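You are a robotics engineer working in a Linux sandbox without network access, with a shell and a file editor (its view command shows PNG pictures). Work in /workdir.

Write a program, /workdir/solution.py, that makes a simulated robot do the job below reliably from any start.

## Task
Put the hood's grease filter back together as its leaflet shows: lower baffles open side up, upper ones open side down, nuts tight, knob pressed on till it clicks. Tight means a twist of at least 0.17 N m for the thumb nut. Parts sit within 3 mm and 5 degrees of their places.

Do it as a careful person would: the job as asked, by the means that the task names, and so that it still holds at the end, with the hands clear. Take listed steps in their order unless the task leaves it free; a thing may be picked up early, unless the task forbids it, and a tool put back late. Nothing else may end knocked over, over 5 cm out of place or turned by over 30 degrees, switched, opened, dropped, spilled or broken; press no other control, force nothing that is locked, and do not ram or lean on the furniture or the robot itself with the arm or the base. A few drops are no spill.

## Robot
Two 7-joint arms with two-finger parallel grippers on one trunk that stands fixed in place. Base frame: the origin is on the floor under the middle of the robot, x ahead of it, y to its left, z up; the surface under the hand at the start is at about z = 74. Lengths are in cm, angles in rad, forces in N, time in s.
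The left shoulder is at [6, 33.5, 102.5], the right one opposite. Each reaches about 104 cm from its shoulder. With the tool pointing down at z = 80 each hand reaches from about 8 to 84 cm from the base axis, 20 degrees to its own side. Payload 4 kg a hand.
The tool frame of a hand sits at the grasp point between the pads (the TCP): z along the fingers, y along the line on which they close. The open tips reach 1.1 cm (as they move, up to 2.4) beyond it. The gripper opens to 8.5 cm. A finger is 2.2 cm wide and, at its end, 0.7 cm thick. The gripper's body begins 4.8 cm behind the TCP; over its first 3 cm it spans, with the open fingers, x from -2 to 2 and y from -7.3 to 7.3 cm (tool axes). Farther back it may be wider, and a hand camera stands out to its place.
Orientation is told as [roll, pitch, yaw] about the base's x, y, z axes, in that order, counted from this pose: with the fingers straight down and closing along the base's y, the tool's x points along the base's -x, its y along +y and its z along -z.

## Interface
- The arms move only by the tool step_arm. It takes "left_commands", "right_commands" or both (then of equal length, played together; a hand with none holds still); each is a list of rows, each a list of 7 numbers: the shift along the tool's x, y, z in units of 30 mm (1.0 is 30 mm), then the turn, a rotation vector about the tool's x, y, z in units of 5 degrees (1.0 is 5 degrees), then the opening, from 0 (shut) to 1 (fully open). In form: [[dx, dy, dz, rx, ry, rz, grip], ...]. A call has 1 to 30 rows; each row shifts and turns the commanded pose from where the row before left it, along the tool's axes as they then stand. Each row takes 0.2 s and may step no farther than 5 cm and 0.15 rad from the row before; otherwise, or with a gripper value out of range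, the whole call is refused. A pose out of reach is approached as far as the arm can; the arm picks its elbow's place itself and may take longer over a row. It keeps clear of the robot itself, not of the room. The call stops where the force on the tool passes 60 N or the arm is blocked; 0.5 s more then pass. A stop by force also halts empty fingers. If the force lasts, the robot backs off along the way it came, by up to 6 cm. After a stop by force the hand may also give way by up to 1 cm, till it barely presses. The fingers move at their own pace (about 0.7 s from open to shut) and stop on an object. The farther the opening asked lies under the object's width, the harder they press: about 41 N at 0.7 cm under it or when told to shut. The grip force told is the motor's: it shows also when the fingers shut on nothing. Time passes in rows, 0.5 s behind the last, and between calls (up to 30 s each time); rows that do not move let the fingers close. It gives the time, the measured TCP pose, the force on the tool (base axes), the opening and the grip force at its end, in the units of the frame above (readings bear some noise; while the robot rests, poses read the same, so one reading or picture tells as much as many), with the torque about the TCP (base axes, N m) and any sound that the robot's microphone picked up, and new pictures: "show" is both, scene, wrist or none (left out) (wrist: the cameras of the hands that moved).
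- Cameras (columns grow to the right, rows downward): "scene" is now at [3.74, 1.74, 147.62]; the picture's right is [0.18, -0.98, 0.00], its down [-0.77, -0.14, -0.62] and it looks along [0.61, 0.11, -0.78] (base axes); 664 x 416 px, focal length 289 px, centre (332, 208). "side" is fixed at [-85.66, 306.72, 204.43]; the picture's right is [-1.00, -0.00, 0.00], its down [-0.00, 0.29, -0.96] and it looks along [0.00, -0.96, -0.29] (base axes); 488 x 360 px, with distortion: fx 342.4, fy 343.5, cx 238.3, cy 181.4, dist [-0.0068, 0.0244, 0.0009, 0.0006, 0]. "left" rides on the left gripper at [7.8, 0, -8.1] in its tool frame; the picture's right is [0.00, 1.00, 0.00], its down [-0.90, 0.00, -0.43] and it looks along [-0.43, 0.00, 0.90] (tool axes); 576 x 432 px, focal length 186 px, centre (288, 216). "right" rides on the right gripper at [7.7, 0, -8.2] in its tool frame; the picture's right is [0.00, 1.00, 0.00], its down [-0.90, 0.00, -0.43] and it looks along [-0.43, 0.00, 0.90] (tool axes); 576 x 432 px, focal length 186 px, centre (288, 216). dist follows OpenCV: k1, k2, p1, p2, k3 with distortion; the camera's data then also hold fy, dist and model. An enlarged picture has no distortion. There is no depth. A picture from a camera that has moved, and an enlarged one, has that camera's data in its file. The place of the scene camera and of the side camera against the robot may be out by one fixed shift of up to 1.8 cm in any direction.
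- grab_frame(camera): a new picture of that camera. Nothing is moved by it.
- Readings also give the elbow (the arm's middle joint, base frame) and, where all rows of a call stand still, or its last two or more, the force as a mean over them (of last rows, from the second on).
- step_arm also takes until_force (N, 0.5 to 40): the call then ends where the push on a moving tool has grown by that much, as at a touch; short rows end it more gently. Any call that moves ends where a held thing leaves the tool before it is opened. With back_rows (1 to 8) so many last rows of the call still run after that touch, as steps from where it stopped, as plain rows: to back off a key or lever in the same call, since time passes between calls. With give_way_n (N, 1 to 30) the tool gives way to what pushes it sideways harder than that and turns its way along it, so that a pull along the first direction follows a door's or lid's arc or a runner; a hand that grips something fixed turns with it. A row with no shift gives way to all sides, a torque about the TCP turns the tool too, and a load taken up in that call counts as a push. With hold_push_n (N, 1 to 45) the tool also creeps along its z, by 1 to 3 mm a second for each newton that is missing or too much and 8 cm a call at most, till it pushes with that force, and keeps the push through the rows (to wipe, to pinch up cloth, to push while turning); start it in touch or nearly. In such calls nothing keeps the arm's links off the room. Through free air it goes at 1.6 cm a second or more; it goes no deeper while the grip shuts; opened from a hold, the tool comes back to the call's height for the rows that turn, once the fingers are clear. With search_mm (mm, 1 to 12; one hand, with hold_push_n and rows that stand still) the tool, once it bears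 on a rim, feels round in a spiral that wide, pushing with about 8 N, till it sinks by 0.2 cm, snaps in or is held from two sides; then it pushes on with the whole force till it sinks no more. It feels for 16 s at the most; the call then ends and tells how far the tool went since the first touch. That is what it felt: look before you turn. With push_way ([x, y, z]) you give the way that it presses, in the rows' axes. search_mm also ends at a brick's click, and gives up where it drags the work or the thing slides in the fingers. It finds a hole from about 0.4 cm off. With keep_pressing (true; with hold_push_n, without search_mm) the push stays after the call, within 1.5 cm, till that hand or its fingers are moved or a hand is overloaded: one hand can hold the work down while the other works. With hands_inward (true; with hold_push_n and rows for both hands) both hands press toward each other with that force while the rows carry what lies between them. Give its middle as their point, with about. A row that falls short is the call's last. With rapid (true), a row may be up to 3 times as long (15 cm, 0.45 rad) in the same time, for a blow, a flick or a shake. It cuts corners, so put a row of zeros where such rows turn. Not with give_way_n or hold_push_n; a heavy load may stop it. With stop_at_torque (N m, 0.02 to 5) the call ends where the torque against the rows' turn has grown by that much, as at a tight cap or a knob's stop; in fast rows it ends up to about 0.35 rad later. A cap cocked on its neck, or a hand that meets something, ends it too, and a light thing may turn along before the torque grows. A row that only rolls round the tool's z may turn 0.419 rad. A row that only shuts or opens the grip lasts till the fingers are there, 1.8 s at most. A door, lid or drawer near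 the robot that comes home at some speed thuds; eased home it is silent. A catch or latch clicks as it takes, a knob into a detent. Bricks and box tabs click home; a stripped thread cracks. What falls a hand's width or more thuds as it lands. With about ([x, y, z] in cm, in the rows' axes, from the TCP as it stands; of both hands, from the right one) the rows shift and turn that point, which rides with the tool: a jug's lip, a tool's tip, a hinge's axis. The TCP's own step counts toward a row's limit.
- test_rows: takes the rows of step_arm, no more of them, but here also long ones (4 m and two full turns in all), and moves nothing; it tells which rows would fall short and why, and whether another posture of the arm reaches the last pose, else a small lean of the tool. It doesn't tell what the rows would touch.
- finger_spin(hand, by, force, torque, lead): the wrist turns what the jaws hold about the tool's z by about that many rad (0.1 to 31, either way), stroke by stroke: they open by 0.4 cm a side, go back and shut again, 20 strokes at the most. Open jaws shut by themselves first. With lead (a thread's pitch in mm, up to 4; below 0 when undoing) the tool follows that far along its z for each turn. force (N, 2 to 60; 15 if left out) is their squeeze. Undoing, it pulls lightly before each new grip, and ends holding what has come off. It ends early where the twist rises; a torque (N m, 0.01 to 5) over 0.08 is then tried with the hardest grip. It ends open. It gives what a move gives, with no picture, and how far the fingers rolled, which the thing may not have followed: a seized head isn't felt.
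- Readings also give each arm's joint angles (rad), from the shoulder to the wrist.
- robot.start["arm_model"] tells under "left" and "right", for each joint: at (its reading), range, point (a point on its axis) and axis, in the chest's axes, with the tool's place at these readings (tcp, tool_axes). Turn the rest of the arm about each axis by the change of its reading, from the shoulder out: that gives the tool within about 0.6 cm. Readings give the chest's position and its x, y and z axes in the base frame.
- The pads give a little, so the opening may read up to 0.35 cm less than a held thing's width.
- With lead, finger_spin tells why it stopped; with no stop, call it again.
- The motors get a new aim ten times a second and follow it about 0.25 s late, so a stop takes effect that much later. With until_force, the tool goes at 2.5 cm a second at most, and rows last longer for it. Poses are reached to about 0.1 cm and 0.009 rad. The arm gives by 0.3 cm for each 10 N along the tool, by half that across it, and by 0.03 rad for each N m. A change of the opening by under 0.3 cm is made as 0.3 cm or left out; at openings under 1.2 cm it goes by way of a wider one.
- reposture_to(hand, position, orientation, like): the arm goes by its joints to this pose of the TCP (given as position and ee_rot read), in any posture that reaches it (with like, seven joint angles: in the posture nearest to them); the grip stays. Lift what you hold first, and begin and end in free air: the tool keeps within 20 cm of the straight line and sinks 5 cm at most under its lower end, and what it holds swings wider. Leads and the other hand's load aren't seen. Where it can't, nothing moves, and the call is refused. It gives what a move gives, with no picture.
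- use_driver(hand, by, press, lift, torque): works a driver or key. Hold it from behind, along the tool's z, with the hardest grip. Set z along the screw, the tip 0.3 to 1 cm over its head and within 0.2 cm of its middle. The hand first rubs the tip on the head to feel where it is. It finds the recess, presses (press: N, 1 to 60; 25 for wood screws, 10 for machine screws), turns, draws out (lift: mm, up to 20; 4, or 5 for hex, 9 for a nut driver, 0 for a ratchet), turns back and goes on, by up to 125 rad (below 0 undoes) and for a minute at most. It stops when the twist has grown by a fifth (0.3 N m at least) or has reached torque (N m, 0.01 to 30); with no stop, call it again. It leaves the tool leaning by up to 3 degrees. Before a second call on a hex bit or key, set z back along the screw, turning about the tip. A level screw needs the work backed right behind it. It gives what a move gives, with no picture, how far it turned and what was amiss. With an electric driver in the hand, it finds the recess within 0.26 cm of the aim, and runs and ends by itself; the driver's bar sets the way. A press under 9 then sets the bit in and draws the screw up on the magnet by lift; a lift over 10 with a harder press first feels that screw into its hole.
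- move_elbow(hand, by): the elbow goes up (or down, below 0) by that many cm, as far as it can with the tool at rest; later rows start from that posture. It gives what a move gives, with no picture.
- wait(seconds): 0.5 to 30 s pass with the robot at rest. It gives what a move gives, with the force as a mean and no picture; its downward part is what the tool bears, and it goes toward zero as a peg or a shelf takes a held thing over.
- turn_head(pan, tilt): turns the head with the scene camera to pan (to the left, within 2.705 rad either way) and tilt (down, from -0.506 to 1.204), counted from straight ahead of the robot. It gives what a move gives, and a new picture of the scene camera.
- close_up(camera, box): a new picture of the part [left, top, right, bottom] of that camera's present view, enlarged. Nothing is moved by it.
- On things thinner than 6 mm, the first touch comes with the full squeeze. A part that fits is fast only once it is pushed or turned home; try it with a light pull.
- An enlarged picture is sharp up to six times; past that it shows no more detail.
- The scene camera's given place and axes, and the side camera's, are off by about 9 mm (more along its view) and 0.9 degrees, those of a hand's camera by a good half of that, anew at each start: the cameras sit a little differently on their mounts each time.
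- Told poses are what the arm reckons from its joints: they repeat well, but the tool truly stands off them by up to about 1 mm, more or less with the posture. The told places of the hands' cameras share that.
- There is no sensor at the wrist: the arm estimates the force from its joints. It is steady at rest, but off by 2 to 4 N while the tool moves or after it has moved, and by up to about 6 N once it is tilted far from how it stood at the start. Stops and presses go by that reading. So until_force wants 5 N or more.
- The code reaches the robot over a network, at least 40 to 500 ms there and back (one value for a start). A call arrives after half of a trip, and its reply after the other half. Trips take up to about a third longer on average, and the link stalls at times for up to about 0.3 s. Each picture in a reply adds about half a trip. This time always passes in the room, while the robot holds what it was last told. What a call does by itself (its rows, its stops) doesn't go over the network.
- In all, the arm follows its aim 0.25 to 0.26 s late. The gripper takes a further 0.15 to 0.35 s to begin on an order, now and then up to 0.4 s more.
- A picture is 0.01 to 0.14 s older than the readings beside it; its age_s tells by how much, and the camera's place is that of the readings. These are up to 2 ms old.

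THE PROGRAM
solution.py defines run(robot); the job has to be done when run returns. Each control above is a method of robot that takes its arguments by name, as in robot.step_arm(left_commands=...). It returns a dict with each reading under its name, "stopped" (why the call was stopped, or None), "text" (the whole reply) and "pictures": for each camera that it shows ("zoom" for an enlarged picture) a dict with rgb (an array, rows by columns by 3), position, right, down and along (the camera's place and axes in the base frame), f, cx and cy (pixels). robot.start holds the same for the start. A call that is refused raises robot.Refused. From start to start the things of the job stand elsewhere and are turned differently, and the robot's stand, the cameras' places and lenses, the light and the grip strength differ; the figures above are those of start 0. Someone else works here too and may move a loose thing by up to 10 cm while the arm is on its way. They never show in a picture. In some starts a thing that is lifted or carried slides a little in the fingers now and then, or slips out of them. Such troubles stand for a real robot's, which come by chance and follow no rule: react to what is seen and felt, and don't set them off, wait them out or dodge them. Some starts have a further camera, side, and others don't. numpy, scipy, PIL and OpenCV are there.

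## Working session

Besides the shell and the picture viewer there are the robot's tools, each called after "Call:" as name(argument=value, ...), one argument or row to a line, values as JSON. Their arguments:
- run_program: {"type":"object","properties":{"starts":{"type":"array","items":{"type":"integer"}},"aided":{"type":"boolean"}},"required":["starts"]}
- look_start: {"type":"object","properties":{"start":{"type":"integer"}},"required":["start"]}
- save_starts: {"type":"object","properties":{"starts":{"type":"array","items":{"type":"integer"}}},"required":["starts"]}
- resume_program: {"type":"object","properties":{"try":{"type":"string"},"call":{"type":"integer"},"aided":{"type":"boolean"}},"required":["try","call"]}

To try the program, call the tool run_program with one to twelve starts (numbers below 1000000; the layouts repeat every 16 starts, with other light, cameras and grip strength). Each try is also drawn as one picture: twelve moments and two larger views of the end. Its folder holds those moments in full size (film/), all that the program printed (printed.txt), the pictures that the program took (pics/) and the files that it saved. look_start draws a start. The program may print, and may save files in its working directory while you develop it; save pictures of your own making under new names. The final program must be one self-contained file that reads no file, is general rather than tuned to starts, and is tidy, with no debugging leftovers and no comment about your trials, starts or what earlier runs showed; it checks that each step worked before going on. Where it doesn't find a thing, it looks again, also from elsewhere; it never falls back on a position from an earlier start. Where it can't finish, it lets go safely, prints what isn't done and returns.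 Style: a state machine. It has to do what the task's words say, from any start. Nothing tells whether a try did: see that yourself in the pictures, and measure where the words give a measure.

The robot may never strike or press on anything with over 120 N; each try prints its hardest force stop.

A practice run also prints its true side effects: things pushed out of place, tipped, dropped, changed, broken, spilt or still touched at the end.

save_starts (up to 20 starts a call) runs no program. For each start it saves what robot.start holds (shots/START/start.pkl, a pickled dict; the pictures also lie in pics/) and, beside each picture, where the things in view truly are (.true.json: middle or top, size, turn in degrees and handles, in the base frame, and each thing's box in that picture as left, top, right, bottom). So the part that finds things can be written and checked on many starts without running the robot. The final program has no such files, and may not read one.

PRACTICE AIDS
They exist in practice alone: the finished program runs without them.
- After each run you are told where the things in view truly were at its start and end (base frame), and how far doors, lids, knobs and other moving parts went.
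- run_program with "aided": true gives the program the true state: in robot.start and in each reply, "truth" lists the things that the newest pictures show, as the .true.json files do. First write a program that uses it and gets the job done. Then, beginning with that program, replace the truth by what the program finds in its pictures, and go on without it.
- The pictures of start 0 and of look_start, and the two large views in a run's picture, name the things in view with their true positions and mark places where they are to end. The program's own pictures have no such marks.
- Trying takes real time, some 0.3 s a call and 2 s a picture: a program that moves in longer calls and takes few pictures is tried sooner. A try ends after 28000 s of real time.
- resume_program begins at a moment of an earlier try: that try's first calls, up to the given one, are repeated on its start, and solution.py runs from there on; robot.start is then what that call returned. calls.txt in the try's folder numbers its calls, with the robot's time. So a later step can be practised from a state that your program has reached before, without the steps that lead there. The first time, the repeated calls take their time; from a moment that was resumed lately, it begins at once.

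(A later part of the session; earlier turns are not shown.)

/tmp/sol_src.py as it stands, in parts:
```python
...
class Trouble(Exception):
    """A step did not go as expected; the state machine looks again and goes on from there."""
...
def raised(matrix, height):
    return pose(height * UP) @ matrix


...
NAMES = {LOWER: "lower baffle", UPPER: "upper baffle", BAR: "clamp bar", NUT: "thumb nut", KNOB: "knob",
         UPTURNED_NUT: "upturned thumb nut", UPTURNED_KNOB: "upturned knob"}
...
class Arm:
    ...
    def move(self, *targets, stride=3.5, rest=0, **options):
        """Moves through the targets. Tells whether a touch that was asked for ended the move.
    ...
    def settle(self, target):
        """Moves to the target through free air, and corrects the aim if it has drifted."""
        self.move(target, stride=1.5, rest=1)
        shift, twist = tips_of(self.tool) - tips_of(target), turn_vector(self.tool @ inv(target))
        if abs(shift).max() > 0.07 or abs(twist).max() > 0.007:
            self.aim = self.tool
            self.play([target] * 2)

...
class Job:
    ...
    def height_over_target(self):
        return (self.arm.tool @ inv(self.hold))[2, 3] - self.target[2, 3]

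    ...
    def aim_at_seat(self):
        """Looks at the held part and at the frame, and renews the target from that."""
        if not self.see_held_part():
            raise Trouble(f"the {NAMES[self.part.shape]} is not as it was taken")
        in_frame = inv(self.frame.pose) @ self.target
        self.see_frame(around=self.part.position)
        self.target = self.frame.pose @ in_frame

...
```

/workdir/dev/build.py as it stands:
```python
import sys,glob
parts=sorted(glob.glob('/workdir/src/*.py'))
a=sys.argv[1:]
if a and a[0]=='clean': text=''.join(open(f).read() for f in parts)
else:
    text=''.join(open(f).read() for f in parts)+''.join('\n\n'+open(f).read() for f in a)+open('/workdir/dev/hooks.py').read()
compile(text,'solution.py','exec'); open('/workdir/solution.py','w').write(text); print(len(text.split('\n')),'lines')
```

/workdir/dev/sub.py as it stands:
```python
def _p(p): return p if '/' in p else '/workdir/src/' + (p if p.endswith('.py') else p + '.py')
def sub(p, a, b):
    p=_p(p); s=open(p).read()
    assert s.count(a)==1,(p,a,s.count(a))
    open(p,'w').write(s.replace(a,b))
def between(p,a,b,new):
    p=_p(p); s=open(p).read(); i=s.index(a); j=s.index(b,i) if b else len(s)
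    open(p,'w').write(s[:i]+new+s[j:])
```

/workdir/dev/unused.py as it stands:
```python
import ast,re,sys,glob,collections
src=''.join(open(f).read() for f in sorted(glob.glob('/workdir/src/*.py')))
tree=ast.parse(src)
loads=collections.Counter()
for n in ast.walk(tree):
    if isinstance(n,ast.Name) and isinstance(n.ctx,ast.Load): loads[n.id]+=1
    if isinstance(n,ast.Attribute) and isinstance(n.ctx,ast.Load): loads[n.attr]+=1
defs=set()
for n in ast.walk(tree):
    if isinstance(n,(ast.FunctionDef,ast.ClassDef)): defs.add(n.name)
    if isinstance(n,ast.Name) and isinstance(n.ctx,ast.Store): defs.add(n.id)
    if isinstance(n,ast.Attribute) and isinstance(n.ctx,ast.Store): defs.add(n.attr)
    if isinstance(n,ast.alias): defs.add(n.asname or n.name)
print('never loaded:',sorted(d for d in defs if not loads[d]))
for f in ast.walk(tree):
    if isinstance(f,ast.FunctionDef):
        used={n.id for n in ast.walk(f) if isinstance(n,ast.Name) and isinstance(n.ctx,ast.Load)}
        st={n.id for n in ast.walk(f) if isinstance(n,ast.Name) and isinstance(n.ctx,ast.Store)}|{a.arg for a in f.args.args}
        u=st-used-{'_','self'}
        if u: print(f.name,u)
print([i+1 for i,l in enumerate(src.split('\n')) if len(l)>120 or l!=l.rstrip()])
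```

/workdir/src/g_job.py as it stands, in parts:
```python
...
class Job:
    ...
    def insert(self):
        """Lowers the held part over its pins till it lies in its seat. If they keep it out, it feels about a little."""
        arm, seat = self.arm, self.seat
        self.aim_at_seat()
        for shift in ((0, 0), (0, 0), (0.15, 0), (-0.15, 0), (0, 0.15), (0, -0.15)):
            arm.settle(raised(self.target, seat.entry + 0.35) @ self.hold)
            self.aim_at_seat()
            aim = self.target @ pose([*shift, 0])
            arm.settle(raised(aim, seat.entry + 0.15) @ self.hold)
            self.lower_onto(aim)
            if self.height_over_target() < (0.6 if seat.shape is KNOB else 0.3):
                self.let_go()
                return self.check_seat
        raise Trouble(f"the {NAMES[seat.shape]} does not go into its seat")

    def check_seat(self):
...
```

View /workdir/pics/a.png

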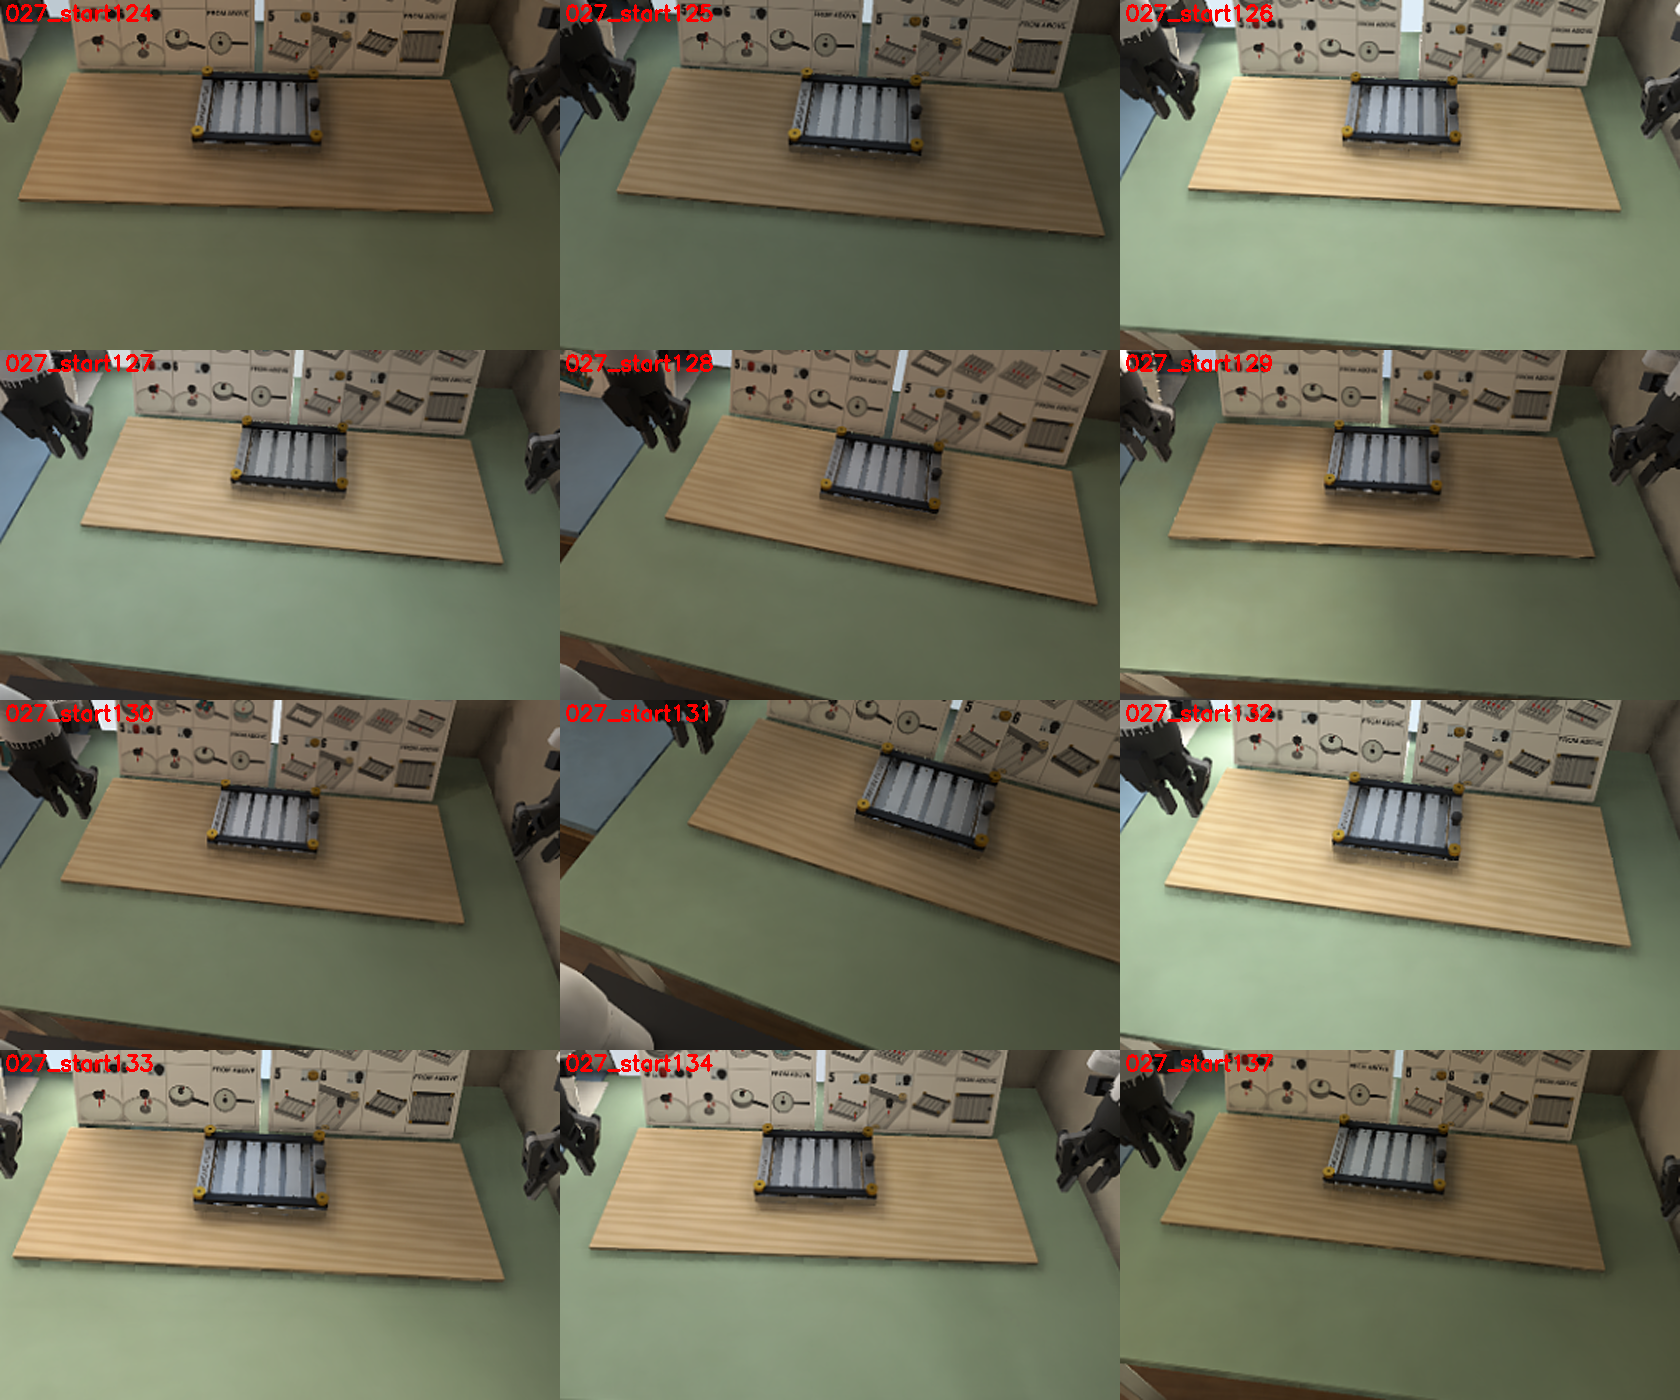

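```bash
cd /workdir/dev; cat > ed9.py <<'EOF'
from sub import *
sub('g_job', '''        """Lowers the held part over its pins till it lies in its seat. If they keep it out, it feels about a little."""
        arm, seat = self.arm, self.seat
        self.aim_at_seat()
        for shift in ((0, 0), (0, 0), (0.15, 0), (-0.15, 0), (0, 0.15), (0, -0.15)):
            arm.settle(''', '''        """Lowers the held part over its pins till it lies in its seat. If they keep it out, it is lifted clear
        and aimed anew, later a little to each side."""
        arm, seat = self.arm, self.seat
        for shift in ((0, 0), (0, 0), (0.15, 0), (-0.15, 0), (0, 0.15), (0, -0.15)):
            self.aim_at_seat()
            arm.settle(''')
sub('g_job', '''                return self.check_seat
        raise Trouble(f"the {NAMES[seat.shape]} does not go''', '''                return self.check_seat
            arm.move(raised(arm.aim, seat.entry + 1.3 - self.height_over_target()), stride=0.6, rest=2)
        raise Trouble(f"the {NAMES[seat.shape]} does not go''')
EOF
python3 ed9.py; cd ..; cat src/c_vision.py src/d_survey.py
```

```text
# ------------------------------------------------------------------ fitting shapes to pictures

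DIRECTIONS = 8
EDGE_CONTRAST = 4.0


class View:
    """A hand camera's picture, with the camera's pose and the gripper that stands in front of it."""

    def __init__(self, picture, mount_error=np.eye(4), gripper=None, tint=None):
        axes = np.stack([picture[name] for name in ("right", "down", "along")], axis=1)
        self.told = pose(picture["position"], Rotation.from_matrix(axes).as_matrix())
        self.camera = self.told @ mount_error
        self.gripper, self.tint = gripper, tint
        self.focal = picture["f"]
        self.centre = np.array([picture["cx"], picture["cy"]]) - 0.5
        self.rgb = np.asarray(picture["rgb"])
        self.size = np.array(self.rgb.shape[1::-1])
        self.image = cv2.GaussianBlur(16 * np.sqrt(self.rgb.astype(np.float32) + 4), (0, 0), 0.7)

    def pixels(self, points):
        """Pixels of points that are given in the camera's axes."""
        return self.centre + self.focal * points[..., :2] / np.maximum(points[..., 2:], 0.1)

    def project(self, points):
        return self.pixels(placed(inv(self.camera), points))

    def rays(self, pixels):
        return np.insert((pixels - self.centre) / self.focal, 2, 1, axis=-1) @ self.camera[:3, :3].T

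    def lookup(self, image, points):
        """The image's values at the pixels of these points."""
        pixels = np.clip(np.rint(self.project(points)), 0, self.size - 1).astype(int)
        return image[pixels[..., 1], pixels[..., 0]]

    def sees(self, points, things=()):
        pixels = self.project(points)
        seen = ((pixels > 3) & (pixels < self.size - 4)).all(axis=1)
        for thing in (self.gripper, *things):
            inward = inv(thing.pose)
            seen[seen] = ~thing.shape.hides(placed(inward, points[seen]), placed(inward, self.camera[:3, 3]))
        return seen

    def visible_edges(self, thing, others):
        points, tangents = thing.shape.edges(placed(inv(thing.pose), self.camera[:3, 3]))
        seen = self.sees(placed(thing.pose, points), [thing, *others])
        return points[seen], tangents[seen]

    def trace(self, to_camera, points, tangents):
        """Pixels of edge points, and the edges' normals there."""
        pixels = self.pixels(placed(to_camera, points))
        along = self.pixels(placed(to_camera, points + 0.01 * tangents)) - pixels
        return pixels, unit(along[:, ::-1] * [1, -1])

    @cached_property
    def edge_distances(self):
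        """For each direction, how far every pixel is from an edge that faces that way."""
        slopes = np.stack([cv2.Sobel(self.image, cv2.CV_32F, *order) for order in ((1, 0), (0, 1))])
        strongest = (slopes ** 2).sum(axis=0).argmax(axis=2)
        dx, dy = np.take_along_axis(slopes, strongest[None, ..., None], axis=3)[..., 0]
        edges = cv2.Canny(dx.astype(np.int16), dy.astype(np.int16), 5 * EDGE_CONTRAST, 10 * EDGE_CONTRAST,
                          L2gradient=True) > 0
        facing = np.arctan2(dy, dx) * DIRECTIONS / np.pi
        masks = (edges & (abs(wrapped(facing - k, DIRECTIONS)) < 1) for k in range(DIRECTIONS))
        return np.minimum([cv2.distanceTransform(np.uint8(~mask), cv2.DIST_L2, 3) for mask in masks], 1000)

    def misses(self, poses, points, tangents):
        """For each of the poses, how many pixels each edge point is from a like edge of the picture."""
        to_camera = np.float32(inv(self.camera) @ poses).transpose(0, 2, 1)
        spots = np.float32(points) @ to_camera[:, :3, :3] + to_camera[:, 3:, :3]
        ways = np.float32(tangents) @ to_camera[:, :3, :3]
        ways = ways[..., :2] * spots[..., 2:] - spots[..., :2] * ways[..., 2:]
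        facing = np.rint(np.arctan2(-ways[..., 0], ways[..., 1]) * (DIRECTIONS / np.pi)).astype(int) % DIRECTIONS
        pixels = np.clip(np.rint(self.pixels(spots)), 0, self.size - 1).astype(int)
        return self.edge_distances[facing, pixels[..., 1], pixels[..., 0]]

    def nearest_edges(self, pixels, normals, width):
        """Offset and contrast of the likeliest edge along each normal, within about this many pixels."""
        offsets = np.arange(-np.ceil(2.5 * width) - 1, np.ceil(2.5 * width) + 1.1, 0.5)
        across = pixels[:, None] + normals[:, None] * offsets[:, None]
        along = normals[:, None, ::-1] * [1, -1]
        profile = np.mean([cv2.remap(self.image, np.float32(across + k * along), None, cv2.INTER_LINEAR,
                                     borderMode=cv2.BORDER_REPLICATE) for k in range(-2, 3)], axis=0)
        slope = norm(profile[:, 2:] - profile[:, :-2], axis=2)
        before, here, after = slope[:, :-2], slope[:, 1:-1], slope[:, 2:]
        contrast = np.where((here >= before) & (here > after), here, 0)
        peak = offsets[2:-2] + 0.25 * (before - after) / np.minimum(before - 2 * here + after, -1e-6)
        best = (np.sqrt(contrast) * np.exp(-0.5 * (offsets[2:-2] / width) ** 2)).argmax(axis=1)
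        rows = np.arange(len(best))
        return np.clip(peak[rows, best], offsets[0], offsets[-1]), contrast[rows, best]

    def scale(self, thing):
        """Pixels for a cm at the thing."""
        return self.focal / max(placed(inv(self.camera), thing.position)[2], 5.0)


def search(thing, views, spread, others):
    """The pose within about twice the spread (shift and turn in its own axes) that suits the edges best."""
    random = np.random.default_rng(0)
    edges = [(view, *view.visible_edges(thing, others)) for view in views]
    edges = [(view, *random.permutation(np.stack(seen, axis=1))[:250 // len(views)].transpose(1, 0, 2))
             for view, *seen in edges if len(seen[0]) >= 10]
    if not edges:
        return thing.pose
    reach = views[0].scale(thing) * max(spread[:3].max(), spread[3:].max() * thing.shape.radius)
    steps = random.uniform(-2, 2, (4000, 6)) * np.where(np.arange(4000) % 4, 1, 0.3)[:, None]
    for fineness in (0.2, 0.1, 0.05, 0.025, 0.012):
        poses = thing.pose @ nudge(steps * spread)
        misses = np.hstack([view.misses(poses, *seen) for view, *seen in edges]) / max(fineness * reach, 1.2)
        scores = (1 / (1 + misses ** 2)).mean(axis=1) - 0.003 * (steps ** 2)[:, spread > 0].sum(axis=1)
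        best = steps[np.argsort(-scores)[:40]]
        steps = np.concatenate([best, np.repeat(best, 25, axis=0) + random.normal(0, fineness, (1000, 6))])
    return thing.pose @ nudge(best[0] * spread)


def refine(thing, views, others, to_camera, start, spread, widths):
    """Robust least squares: the numbers for which the edges, put by to_camera(numbers, view), lie on the
    pictures' edges. The numbers are expected within the spread of zero. Also gives the share of edges found."""
    edges = [(view, *view.visible_edges(thing, others)) for view in views]
    edges = [entry for entry in edges if len(entry[1]) >= 10]
    numbers, found = np.array(start, float), 0.0
    for width in widths if edges else ():
        slopes, misses, weights, hits = [], [], [], []
        for view, points, tangents in edges:
            grain = max(1.0, 0.04 * view.scale(thing))
            pixels, normals = view.trace(to_camera(numbers, view), points, tangents)
            offsets, contrast = view.nearest_edges(pixels, normals, width * grain)
            moved = [view.pixels(placed(to_camera(numbers + 1e-3 * step, view), points))
                     for step in np.diag(spread)]
            slopes.append(1e3 * ((moved - pixels) * normals).sum(axis=2).T / grain)
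            misses.append(offsets / grain)
            weights.append(np.clip(contrast / (2 * EDGE_CONTRAST), 0, 1) ** 2)
            hits.append((abs(offsets) < 1.2 * grain) & (contrast > EDGE_CONTRAST))
        slopes, misses, weights = map(np.concatenate, (slopes, misses, weights))
        step, astray = np.zeros(len(spread)), numbers / np.maximum(spread, 1e-9)
        for _ in range(4):
            weighted = slopes.T * weights / (1 + ((misses - slopes @ step) / (0.4 * width)) ** 2)
            step = np.linalg.solve(weighted @ slopes + np.eye(len(step)), weighted @ misses - astray)
        numbers, found = numbers + step * spread, np.concatenate(hits).mean()
    return numbers, found


def fit(thing, views, spread, others):
    """The thing as the pictures show it, near where it is expected, and the share of its edges found."""
    spread = np.array(spread, float)
    others = [other for other in others if other is not thing]
    rough = Thing(thing.shape, search(thing, views, spread, others))
    offset = inv(thing.pose) @ rough.pose
    step, found = refine(rough, views, others, lambda numbers, view: inv(view.camera) @ thing.pose @ nudge(numbers),
                         np.r_[offset[:3, 3], turn_vector(offset)], spread, (2, 1.5, 1.2, 1, 1))
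    return Thing(thing.shape, thing.pose @ nudge(step)), found


def calibrate(frame, views, others):
    """The error of the camera's mount and the frame's pose, from views of the frame at several headings."""
    spread = np.r_[[0.5] * 3, [0.01] * 3, 1, 1, 0.05, 0.002, 0.002, 0.03, ([0.03] * 3 + [0.001] * 3) * len(views)]
    start = np.zeros(len(spread))
    for k, view in enumerate(views):
        seen, _ = fit(frame, [view], (0.6, 0.6, 0.4, 0.01, 0.01, 0.015), others)
        view.camera = frame.pose @ inv(seen.pose) @ view.camera
        offset = inv(view.told) @ view.camera
        start[12 + 6 * k:18 + 6 * k] = np.r_[offset[:3, 3], turn_vector(offset)]

    def to_camera(numbers, view):
        posture = numbers[12 + 6 * views.index(view):][:6]
        return inv(view.told @ nudge(numbers[:6] + posture)) @ frame.pose @ nudge(numbers[6:12])

    numbers, found = refine(frame, views, others, to_camera, start, spread, (2, 2, 1.5, 1, 1))
    worst_posture = abs(numbers[12:].reshape(-1, 6)[:, :3]).max()
    return nudge(numbers[:6]), frame.pose @ nudge(numbers[6:12]), found > 0.5 and worst_posture < 0.2


# ------------------------------------------------------------------ finding the loose parts

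TINTS = {"wood": (0, 0), "table": (-0.24, 0.06), "steel": (-0.11, 0.19), "brass": (0.1, -0.6)}


def log_colour(rgb):
    """Red and blue against green, and brightness, as logarithms: a colour cast only shifts them."""
    logs = np.log(np.asarray(rgb, np.float32) + 4)
    return np.stack([logs[..., 0] - logs[..., 1], logs[..., 2] - logs[..., 1], logs.mean(axis=-1)], axis=-1)


def wood_tint(frame, view):
    """The board's colour in this camera, as it shows through the empty frame."""
    points = placed(frame.pose, [(x, y, 0) for x in np.arange(-4, 4, 0.4) for y in np.arange(-8, 8, 0.4)])
    return np.median(log_colour(view.lookup(view.rgb, points[view.sees(points, [frame])])), axis=0) * [1, 1, 0]


def materials(rgb, tint, ground):
    """Masks of what the pixels show. The ground is a mask of pixels that are mostly board or table."""
    colour = log_colour(cv2.GaussianBlur(rgb, (0, 0), 0.7)) - tint
    nearest = norm(colour[..., None, :2] - np.array(list(TINTS.values())), axis=3).argmin(axis=2)
    masks = {name: nearest == k for k, name in enumerate(TINTS)}
    masks["black"] = (colour[..., 2] < np.median(colour[ground][:, 2]) - 0.7) & (colour[..., 1] > 0.05)
    masks["steel"] &= ~masks["black"]
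    return masks


def tipped_over(shape, upright, tip):
    """The pose of a part that is turned about its middle by this rotation vector and rests on the same ground."""
    axes = turn(tip) @ upright[:3, :3]
    position = upright[:3, 3] - axes[:, 2] * shape.height / 2
    return pose((*position[:2], upright[2, 3] - (shape.points @ axes[2]).min()), axes)


class Bench:
    """The table and the board on it. The leaflets stand right behind the board."""

    def __init__(self, board_outline, table_outline):
        centre, size, degrees = cv2.minAreaRect(np.float32(board_outline))
        quarters = int(round(degrees / 90))
        self.pose = level((*centre, BOARD_Z), np.radians(degrees - 90 * quarters))
        self.half_size = x, y = np.roll(size, quarters) / 2
        self.board = Thing(Shape([(-x, x, -y, y, TABLE_Z - BOARD_Z, 0)]), self.pose)
        self.surroundings = Thing(Shape([(-80, x + 2, -80, 80, TABLE_Z - BOARD_Z - 5, TABLE_Z - BOARD_Z),
                                         (x + 2, x + 12, -80, 80, -5, 40)]), self.pose)
        outline = np.concatenate([table_outline, self.board.points()[:, :2]])
        in_front = (outline - centre) @ self.pose[:2, 0] < x + 2
        self.table_edges = ConvexHull(outline[in_front]).equations

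    def beyond_table(self, points):
        return (points[..., :2] @ self.table_edges[:, :2].T + self.table_edges[:, 2]).max(axis=-1)

    def beyond_board(self, points):
        return (abs(placed(inv(self.pose), points)[..., :2]) - self.half_size).max(axis=-1)

    def outward(self, point):
        """The way across the board's nearest edge."""
        local = placed(inv(self.pose), point)[:2]
        axis = (abs(local) - self.half_size).argmax()
        return np.sign(local[axis]) * self.pose[:3, axis]

    def rests(self, shape, where):
        """The ways in which a part may lie about there: on the board, on the table, or tipped over the edge."""
        flat = level((*where[:2, 3], BOARD_Z), yaw_of(where))
        beyond, overhang = self.beyond_board(flat[:3, 3]), self.beyond_board(placed(flat, shape.points))
        rests = [flat] * int(beyond < 1) + [raised(flat, TABLE_Z - BOARD_Z)] * int(beyond > -1)
        if overhang.min() < 1.5 and beyond > -1:
            hinge = np.cross(UP, self.outward(flat[:3, 3]))
            rests += [tipped_over(shape, raised(flat, TABLE_Z - BOARD_Z), angle * hinge)
                      for angle in ((1.0, 1.5) if shape.round else (0.15, 0.3, 0.45))]
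        return rests

    def free_spots(self, part, obstacles, room):
        """Level places for the part that are this far from all obstacles, the nearest first."""
        shape, grid = part.shape, np.arange(-30, 30.1, 1.5)
        middles = part.position + [(x, y, 0) for x in grid for y in grid]
        reach = shape.half_length - shape.half_width
        spots = []
        for yaw in {yaw_of(part.pose), np.pi / 2} if reach > 1 else {0}:
            spine = middles[:, None] + np.outer(np.linspace(-reach, reach, int(reach) + 1), turn(yaw * UP)[:, 0])
            beyond = self.beyond_board(spine)
            on_board = beyond.max(axis=1) < -shape.half_width - 1
            free = on_board | (beyond.min(axis=1) > shape.half_width + 2.5)
            free &= self.beyond_table(spine).max(axis=1) < -shape.half_width - 2
            spine[..., 2] = np.where(on_board, BOARD_Z, TABLE_Z)[:, None]
            for thing in obstacles:
                gaps = thing.distance(spine[free].reshape(-1, 3) + UP).reshape(-1, spine.shape[1])
                free[free] = gaps.min(axis=1) > shape.half_width + room
            spots += [level(middle, yaw) for middle in spine[free].mean(axis=1)]
        return sorted(spots, key=lambda spot: norm(spot[:2, 3] - part.position[:2]))


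class Plan:
    """The table from above, put together from views and sorted by material."""

    CELL, CORNER, CELLS = 0.25, np.array([20.0, -68.0]), (544, 288)

    def __init__(self, views, screens=()):
        rows, columns = np.indices(self.CELLS)
        self.ground = self.place(np.stack([columns, rows], axis=-1))
        self.masks, steepest = {}, np.full(self.CELLS, 0.5)
        for view in views:
            coarse = self.ground[::4, ::4]
            seen = cv2.erode(np.uint8(view.sees(coarse.reshape(-1, 3), screens)).reshape(coarse.shape[:2]), None)
            steep = unit(view.camera[:3, 3] - self.ground)[..., 2] * np.kron(seen, np.ones((4, 4)))
            flat = cv2.remap(view.rgb, np.float32(view.project(self.ground)), None, cv2.INTER_LINEAR)
            for name, mask in materials(flat, view.tint, steep > 0.7).items():
                self.masks[name] = np.where(steep > steepest, mask, self.masks.get(name, False))
            steepest = np.maximum(steep, steepest)

    def place(self, cells):
        flat = self.CORNER + self.CELL * np.asarray(cells)
        return np.concatenate([flat, np.full_like(flat[..., :1], BOARD_Z + 0.5)], axis=-1)

    def patch(self, material, joined_over):
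        """Points of the material's largest patch, with gaps of that width bridged."""
        mask = cv2.morphologyEx(np.uint8(self.masks[material]), cv2.MORPH_OPEN, np.ones((5, 5)))
        bridge = np.ones((int(joined_over / self.CELL),) * 2)
        _, labels, stats, _ = cv2.connectedComponentsWithStats(cv2.dilate(mask, bridge))
        if len(stats) < 2:
            raise Trouble(f"the {material} was not found")
        return self.ground[(labels == 1 + stats[1:, cv2.CC_STAT_AREA].argmax()) & (mask > 0)][:, :2]

    def keep(self, cells):
        self.masks = {name: mask & cells for name, mask in self.masks.items()}

    def around(self, where, length, width):
        """The cells outside of a rectangle."""
        local = abs(placed(inv(where), self.ground))
        return (local[..., 0] > length / 2) | (local[..., 1] > width / 2)

    def find(self, mask, shape, least):
        """Scores and poses of the mask's patches that have this shape's size, best first."""
        length, width = 2 * shape.half_length - 0.2, 2 * shape.half_width - 0.1
        reach = np.arange(-length / 2 - 1.5, length / 2 + 1.6, self.CELL)
        x, y = np.meshgrid(reach - reach.mean(), reach - reach.mean())
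        yaws = [0.0] if shape.round else np.radians(np.arange(-88, 92, 4))
        kernels = []
        for yaw in yaws:
            beyond = np.maximum(abs(x * np.cos(yaw) + y * np.sin(yaw)) - length / 2,
                                abs(y * np.cos(yaw) - x * np.sin(yaw)) - width / 2)
            inside, border = beyond <= 0, (beyond > 0.3) & (beyond < 1.0)
            kernels.append(inside / inside.sum() - 0.6 * border / border.sum())
        mask, found = np.float32(mask), []
        while True:
            scores = np.stack([cv2.filter2D(mask, -1, k, borderType=cv2.BORDER_CONSTANT) for k in kernels])
            k, row, column = np.unravel_index(scores.argmax(), scores.shape)
            if scores[k, row, column] < least:
                return found
            found.append((scores[k, row, column], level(self.place((column, row)), yaws[k])))
            mask *= self.around(found[-1][1], length + 1.5, width + 1.2)


def best_fit(guesses, views, others, enough=0.85):
    """Of the guesses (a thing and its spread each), the one that suits the pictures best, and how well."""
    best, best_share = None, -1
    for thing, spread in guesses:
        seen, share = fit(thing, views, spread, others)
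        if share > best_share + 0.02:
            best, best_share = seen, share
        if share > enough:
            break
    return best, best_share


def usual_guesses(shape, where, bench):
    """The part lying about there on the bench, flat or tipped over the board's edge."""
    for rest in bench.rests(shape, where):
        if tilt_of(rest) < 0.1:
            yield Thing(shape, rest), (0.8, 0.8, 0.08, 0, 0, 0) if shape.round else (0.7, 0.5, 0.08, 0.005, 0.005, 0.04)
        elif not shape.round:
            yield Thing(shape, rest), (0.7, 0.5, 0.2, 0.06, 0.02, 0.04)
        elif shape in (NUT, KNOB):
            yield Thing(shape, rest), (0.7, 0.7, 0.6, 0.2, 0.2, 0)


def identify(part, views, bench, others):
    """What a part is and how it lies on the bench that was seen only roughly, and how well that suits the pictures."""
    fits = [best_fit(usual_guesses(shape, part.pose, bench), views, others) for shape in kinds_of(part.shape)]
    # The hollow side of a part shows all the edges of its plain side and more, so it wins a near tie.
    plain, hollow = fits[0], fits[-1]
    return hollow if hollow[1] > plain[1] - 0.06 else plain


def loose_parts(views, bench, assembly):
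    """The parts that lie about the frame, roughly placed."""
    frame = assembly[0]
    plan = Plan(views, assembly)
    open_ground = (bench.beyond_table(plan.ground) < -0.7) & plan.around(frame.pose, 21, 26.5)
    open_ground &= placed(inv(bench.pose), plan.ground)[..., 0] < bench.half_size[0] - 1.5
    plan.keep(open_ground)
    parts = []
    for material, shape, least in (("steel", LOWER, 0.4), ("black", BAR, 0.5)):
        for _, where in plan.find(plan.masks[material], shape, least):
            view = min(views, key=lambda view: norm(view.camera[:3, 3] - where[:3, 3]))
            parts.append(identify(Thing(shape, where), [view], bench, assembly)[0])
            open_ground &= plan.around(parts[-1].pose, 2 * shape.half_length + 2.5, 2 * shape.half_width + 2.5)
    singles = [Plan([view], assembly) for view in views]
    for material, shape, most in (("brass", NUT, 5), ("black", KNOB, 1)):
        spots = [spot for single in singles for spot in single.find(single.masks[material] & open_ground, shape, 0.25)]
        kept = []
        for _, where in sorted(spots, key=lambda spot: -spot[0]):
            if all(norm(where[:2, 3] - other.position[:2]) > 2.3 for other in kept):
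                kept.append(Thing(shape, bench.rests(shape, where)[0]))
        parts += kept[:most]
    return parts
```

```bash
cd /workdir; cat src/d_whunt.py; cat dev/hooks.py | head -100
```

```text
# ------------------------------------------------------------------ finding a fallen part

class Hunt:
    """The search of two views for a part that lies anyhow, somewhere among things that are known.

    A pose gains by each of the part's edges that the views show, and by each known edge that they lack and
    that the part would hide. It loses where it is the other way round.
    """

    PAR, RANGE, LOWEST, HIGHEST = 0.6, 16, TABLE_Z - 0.4, BOARD_Z + 6.6

    def __init__(self, views, known):
        self.views, self.known = views, known
        self.random = np.random.default_rng(0)
        self.known_edges = [[np.concatenate(column) for column in zip(*(self.edges(view, thing) for thing in known))]
                            for view in views]

    def edges(self, view, thing):
        """The points of the thing's edges that should show, and what each is worth."""
        points, tangents = view.visible_edges(thing, [other for other in self.known if other is not thing])
        near = 2.1 if thing in self.known else 1.5
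        return placed(thing.pose, points), (view.misses(thing.pose[None], points, tangents)[0] < near) - self.PAR

    def gain(self, thing):
        return sum(self.edges(view, thing)[1].sum() - worth[~view.sees(points, [thing])].sum()
                   for view, (points, worth) in zip(self.views, self.known_edges))

    def rough_gains(self, shape, poses):
        """About the gains of a long part, for many poses at once."""
        few = self.random.permutation(len(shape.points))[:120]
        angles = np.arange(24) * np.pi / 12
        visible = np.array([~shape.hides(shape.points[few], [4, 20 * np.cos(a), 20 * np.sin(a)]) for a in angles])
        spine = [(x, 0, shape.height / 2, 1) for x in np.linspace(-0.9, 0.9, 12) * shape.half_length]
        spines = (poses @ np.transpose(spine))[:, :3].transpose(0, 2, 1)
        gains = 0
        for view, (points, worth) in zip(self.views, self.known_edges):
            eyes = inv(poses) @ view.camera[:, 3]
            shown = visible[np.rint(np.arctan2(eyes[:, 2], eyes[:, 1]) / angles[1]).astype(int)]
            fits = 1 / (1 + (view.misses(poses, shape.points[few], shape.tangents[few]) / 2) ** 2)
            gains += (shown * (fits - self.PAR / 2)).mean(axis=1) * len(shape.points)
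            columns, rows = np.rint(view.project(points)).astype(int).T
            density, scale = np.zeros(view.size[::-1]), view.scale(Thing(shape, poses[0]))
            np.add.at(density, (rows, columns), worth * scale ** 2)
            density = cv2.GaussianBlur(density, (0, 0), 0.6 * shape.half_width * scale)
            gains -= view.lookup(density, spines).mean(axis=1) * 4 * shape.half_length * shape.half_width
        return gains

    def lines(self, around):
        """The ends of the nearly level lines in space that the two views may show."""
        detector, segments, lines = cv2.createLineSegmentDetector(cv2.LSD_REFINE_STD, 1.0, 0.6, 1.0), [], []
        for view in self.views:
            ends = detector.detect(np.uint8(view.image.mean(axis=2).clip(0, 255)))[0].reshape(-1, 2, 2)
            segments.append((view.camera[:3, 3], view.rays(ends[norm(ends[:, 0] - ends[:, 1], axis=1) > 20])))
        for (eye, rays), (other_eye, other_rays) in itertools.permutations(segments):
            for first, last in other_rays:
                normal = np.cross(first, last)
                ends = eye + rays * ((other_eye - eye) @ normal / (rays @ normal + 1e-12))[..., None]
                after, before = (np.cross(first, ends - other_eye) @ normal, np.cross(ends - other_eye, last) @ normal)
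                lines.append(ends[(after > 0).any(axis=1) & (before > 0).any(axis=1)])
        lines = np.concatenate(lines)
        heights, lengths = lines[..., 2], norm(lines[:, 1] - lines[:, 0], axis=1)
        return lines[(heights.min(axis=1) > self.LOWEST) & (heights.max(axis=1) < self.HIGHEST)
                     & (np.ptp(heights, axis=1) < 0.35 * lengths) & (lengths > 2.5) & (lengths < 26)
                     & (norm(lines.mean(axis=1) - around, axis=1) < self.RANGE + 2)]

    def long_guesses(self, part, count=20000):
        """The likeliest of many poses in which one of the part's long edges lies on a line."""
        lines, random, kinds = self.lines(part.middle), self.random, kinds_of(part.shape)
        for shape in kinds if len(lines) else ():
            start, end = random.choice(lines, count).transpose(1, 0, 2)
            along, across = unit(end - start), unit(np.cross(UP, end - start))
            poses = nudge(np.pad((start + end) / 2, ((0, 0), (0, 3))))
            poses[:, :3, :3] = np.stack([along, across, np.cross(along, across)], axis=2)
            rolls, shifts = np.zeros((2, count, 6))
            rolls[:, 3] = random.normal(0, 0.6, count).clip(-1.6, 1.6)
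            slack = np.maximum(shape.half_length - norm(end - start, axis=1) / 2, 0.2)
            shifts[:, 0] = random.uniform(-1.5, 1.5, count).clip(-1, 1) * slack
            shifts[:, 1] = random.choice(SIDES, count) * shape.half_width
            shifts[:, 2] = random.choice([0, -shape.height], count)
            poses, kept = poses @ nudge(rolls) @ nudge(shifts), []
            for where in poses[np.argsort(-self.rough_gains(shape, poses))[:1500]]:
                if len(kept) < 12 // len(kinds) and all(other.stray(where) > 1 for other in kept):
                    kept.append(Thing(shape, where))
                    yield kept[-1], (0.4, 0.15, 0.15, 0.1, 0.012, 0.012)

    @staticmethod
    def round_guesses(part):
        """The part turned every way about its middle."""
        for shape, tilts in zip(kinds_of(part.shape), (np.radians([0, 30, 60, 90, 120]), np.radians([0, 30]))):
            for tilt in tilts:
                for bearing in np.linspace(0, 2 * np.pi, int(1 + 11 * np.sin(tilt)), endpoint=False):
                    where = pose(part.middle, turn(tilt * turn(bearing * UP)[:, 0])) @ pose(-shape.height / 2 * UP)
                    yield Thing(shape, where), (0.25, 0.25, 0.25, 0.2, 0.2, 0)

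    def spot(self, part):
        """An upright pose at the place where both views show a blob of the round part's colour."""
        flat, heights = slice(-self.RANGE, self.RANGE, 0.25), slice(self.LOWEST + 0.8, self.HIGHEST, 0.25)
        places = np.mgrid[flat, flat, heights].reshape(3, -1).T + part.middle * [1, 1, 0]
        material, alike = ("brass", kinds_of(NUT)) if part.shape in kinds_of(NUT) else ("black", [BAR])
        scores = 1
        for view in self.views:
            mask = np.float32(materials(view.rgb, view.tint, np.ones(view.size[::-1], bool))[material])
            for thing in (thing for thing in self.known if thing.shape in alike):
                cv2.fillConvexPoly(mask, cv2.convexHull(np.int32(view.project(thing.points()))), 0)
            core, halo = (cv2.GaussianBlur(mask, (0, 0), size * view.scale(part)) for size in (0.7, 2))
            scores = scores * view.lookup(np.maximum(core - 0.7 * halo, 0), places)
        places = places[np.argsort(-scores)[:(scores > 0.03).sum()]]
        for view in self.views:
            places = places[view.sees(places)]
        if not len(places):
            raise Trouble(f"the {NAMES[part.shape]} is not to be seen")
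        return level(places[0] - part.shape.height / 2 * UP)

    def find(self, part):
        """The part in the pose that gains most, other than that of a known part."""
        guesses = self.round_guesses(part) if part.shape.round else self.long_guesses(part)
        fits = [(fit(thing, self.views, spread, self.known)[0], spread) for thing, spread in guesses]
        taken = [thing.middle for thing in self.known if thing.shape in NAMES]
        fits = [entry for entry in fits if all(norm(entry[0].middle - middle) > 0.8 for middle in taken)]
        fits.sort(key=lambda entry: -self.gain(entry[0]))
        fits = [fit(thing, self.views, np.divide(spread, 2), self.known) for thing, spread in fits[:3]]
        least = 0.5 if part.shape.round else self.PAR
        best = max((thing for thing, share in fits if share > least), key=self.gain, default=None)
        if not best or (not part.shape.round and self.gain(best) < 0.25 * len(part.shape.points)):
            raise Trouble(f"the {NAMES[part.shape]} is not to be made out")
        return best




# ---- development hooks
import pickle as _pickle, time as _time, traceback as _tb
_OUT = open('trace.txt', 'w'); _print = print
def print(*a, **k):
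    _print(*a, file=_OUT, flush=True)
    if a and str(a[0]).startswith(('CRASH', 'real', 'Done', 'Not done')): _print(*[str(x)[:160] if not str(a[0]).startswith('CRASH') else x for x in a])
_LOG = dict(views=[], fits=[], notes=[])
def _name(shape):
    return next((k for k, v in globals().items() if v is shape), 'FRAME' if abs(shape.half_width - 12.77) < .1 else '?')
def _six(T): return np.round(np.r_[T[:3, 3], turn_vector(T)], 3).tolist()
_look = Arm.look
def _look2(self, *a, **k):
    v = _look(self, *a, **k); v.id = len(_LOG['views'])
    _LOG['views'].append(dict(png=cv2.imencode('.png', v.rgb)[1], told=v.told, fix=self.mount_error.copy(), f=v.focal, c=v.centre + .5, tool=self.tool,
        width=self.width, hand=self.name, clock=self.reply['clock'], call=_REC.n, truth=_REC.truth, tint=self.wood_tint))
    v.e = _LOG['views'][-1]
    return v
Arm.look = _look2
_fit = fit; _QUIET = []
def fit(thing, views, spread, others, *a, **k):
    view = views[0]
    others = [o for o in others if o is not thing]
    r, q = _fit(thing, views, spread, others, *a, **k)
    _LOG['fits'].append(dict(view=getattr(view, 'id', None), views=[v.id for v in views], camera=view.camera.copy(), shape=_name(thing.shape), prior=thing.pose.copy(), spread=list(spread), others=[(_name(o.shape), o.pose.copy()) for o in others], result=r.pose.copy(), q=q))
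    if not _QUIET: print(f"    fit#{len(_LOG['fits'])-1} v{getattr(view,'id',None)} {_name(thing.shape)} q={q:.2f} at {_six(r.pose)} d={_six(inv(thing.pose) @ r.pose)}")
    return r, q
class _Rec:
    def __init__(s, r):
        s.r = r; s.start = r.start; s.Refused = r.Refused; s.n = 0; s.truth = None
        if 'left' not in s.start.get('pictures', {}):
            s.start = dict(s.start, pictures={h: r.grab_frame(camera=h)['pictures'][h] for h in ('left', 'right')})
    def __getattr__(s, name):
        def call(**k):
            rep = (globals().get('_inject') or (lambda r, name, k: getattr(r, name)(**k)))(s.r, name, k); s.n += 1
            if 'truth' in rep: s.truth = rep['truth']
            if rep.get('clock', 0) > globals().get('_LIMIT', 2400): raise _Abort()
            if name in ('grab_frame', 'close_up'): return rep
            if name == 'test_rows': print(f'  [{s.n}] test', rep['text'][:300].replace('\n', ' | ')); return rep
            h = k.get('hand') or ('left' if 'left_commands' in k else 'right')
            opts = {a: b for a, b in k.items() if not a.endswith('commands') and a != 'hand'}
            extra = [l for l in rep['text'].split('\n') if not l.startswith(('left_', 'right_', 'chest', 'head', 'clock', 'left joints', 'right joints'))]
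            print(f"  [{s.n}] t={rep['clock']} {h[0]} {name[:6]} n={len(k.get(h + '_commands', []))} {opts or ''} p={rep[h + '_position']} r={rep[h + '_ee_rot']} F={rep[h + '_contact_force']} w={rep[h + '_gripper_width']} g={rep[h + '_grip_force']} ey={rep[h + '_elbow'][1]} J={np.round(rep[h + '_joint angles'], 1).tolist()}", ' | '.join(extra))
            return rep
        return call
_init = Job.__init__
def _init2(self, robot):
    global _JOB
    _JOB = self; _init(self, robot)
Job.__init__ = _init2
def _pack(t): return (_name(t.shape), t.pose.copy(), None if _name(t.shape) != '?' else (t.shape.boxes.copy(), t.shape.rods.copy()))
def _near(views, shape, middle):
    truth = [e for e in (views[-1].e['truth'] or []) if e['name'] in NAMES[shape]]
    return min(truth, key=lambda e: norm(e['centre'] - middle), default=None)
_find = Hunt.find
def _find2(self, part):
    _QUIET.append(1); t = _time.process_time(); seen = part; note = dict(part=_pack(part), views=[v.id for v in self.views], ground=[_pack(part)] * 2 + [_pack(g) for g in self.known], q=0)
    _LOG['notes'].append(note)
    try:
        seen = _find(self, part); return seen
    finally:
        _QUIET.pop(); near = _near(self.views, part.shape, seen.middle); note.update(seen=_pack(seen), truth=near)
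        print(f"fallen#{len(_LOG['notes'])-1} v{self.views[0].id} {_name(part.shape)} from {part.middle.round(1)} -> {_name(seen.shape) if seen is not part else None} g={self.gain(seen):.0f} mid {seen.middle.round(1)} tilt {np.degrees(tilt_of(seen.pose)):.0f} | truth", near and (near['centre'], near['tilt']), f'cpu {_time.process_time() - t:.0f}')
Hunt.find = _find2
def _wrap(name, before=None, after=None):
    inner = getattr(Job, name)
    def outer(self, *a, **k):
        if before: before(self)
        out = inner(self, *a, **k)
        if after: after(self, out, *a)
        return out
    outer.__name__ = name; setattr(Job, name, outer)
for _s in ('prepare survey choose examine hunt judge draw_frame return_frame pick_up turn_over rake set_down insert check_seat '
           'set_on_stud start_thread tighten check_nut press_knob recover finish').split():
    _wrap(_s, lambda j, s=_s: print('state', s))
_wrap('survey', after=lambda j, out: print('loose', [(NAMES[p.shape][:7], p.position.round(1).tolist()) for p in j.loose]))
_wrap('plan_move', after=lambda j, w: w and print('grip', NAMES[j.part.shape], w[0].name, round(w[1].cost, 2), round(w[1].width, 2), round(tilt_of(w[2]), 2), w[3][:3, 3].round(1), round(tilt_of(w[3]), 2)))
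_wrap('lower_onto', after=lambda j, out, t: j.seat and abs(t[2, 3] - j.target[2, 3]) < .05 and print('height', round(j.height_over_target(), 2)))
_wrap('start_thread', lambda j: j.target is not None and print('height', round(j.height_over_target(), 2)))
_wrap('see_over_seat', after=lambda j, out: print('over seat', (inv(j.seated(j.seat).pose) @ out[0].pose)[:3, 3].round(2), round(tilt_of(out[0].pose), 3)))
_wrap('check_seat', after=lambda j, out: j.seat.shape is not KNOB and print('stray', round(Thing(j.seat.shape, _LOG['fits'][-1]['result']).stray(j.seated(j.seat).pose), 2), _LOG['fits'][-1]['q']))
class _Abort(BaseException): pass
_run = run
def run(robot):
    global _REC
    _REC = _Rec(robot); t = _time.time()
    try: _run(_REC)
    except Exception: print('CRASH', _tb.format_exc())
    except _Abort: print('Not done: aborted by the clock')
    finally:
        _pickle.dump(_LOG, open('log.pkl', 'wb')); print('real time', round(_time.time() - t), 'troubles', _JOB.troubles, 'cpu', round(_time.process_time()))
```

```bash
cd /workdir; python3 dev/unused.py; python3 dev/build.py; cp -r src old/src_028
```

```text
never loaded: ['_', '__init__', 'run']
[]
1915 lines
```

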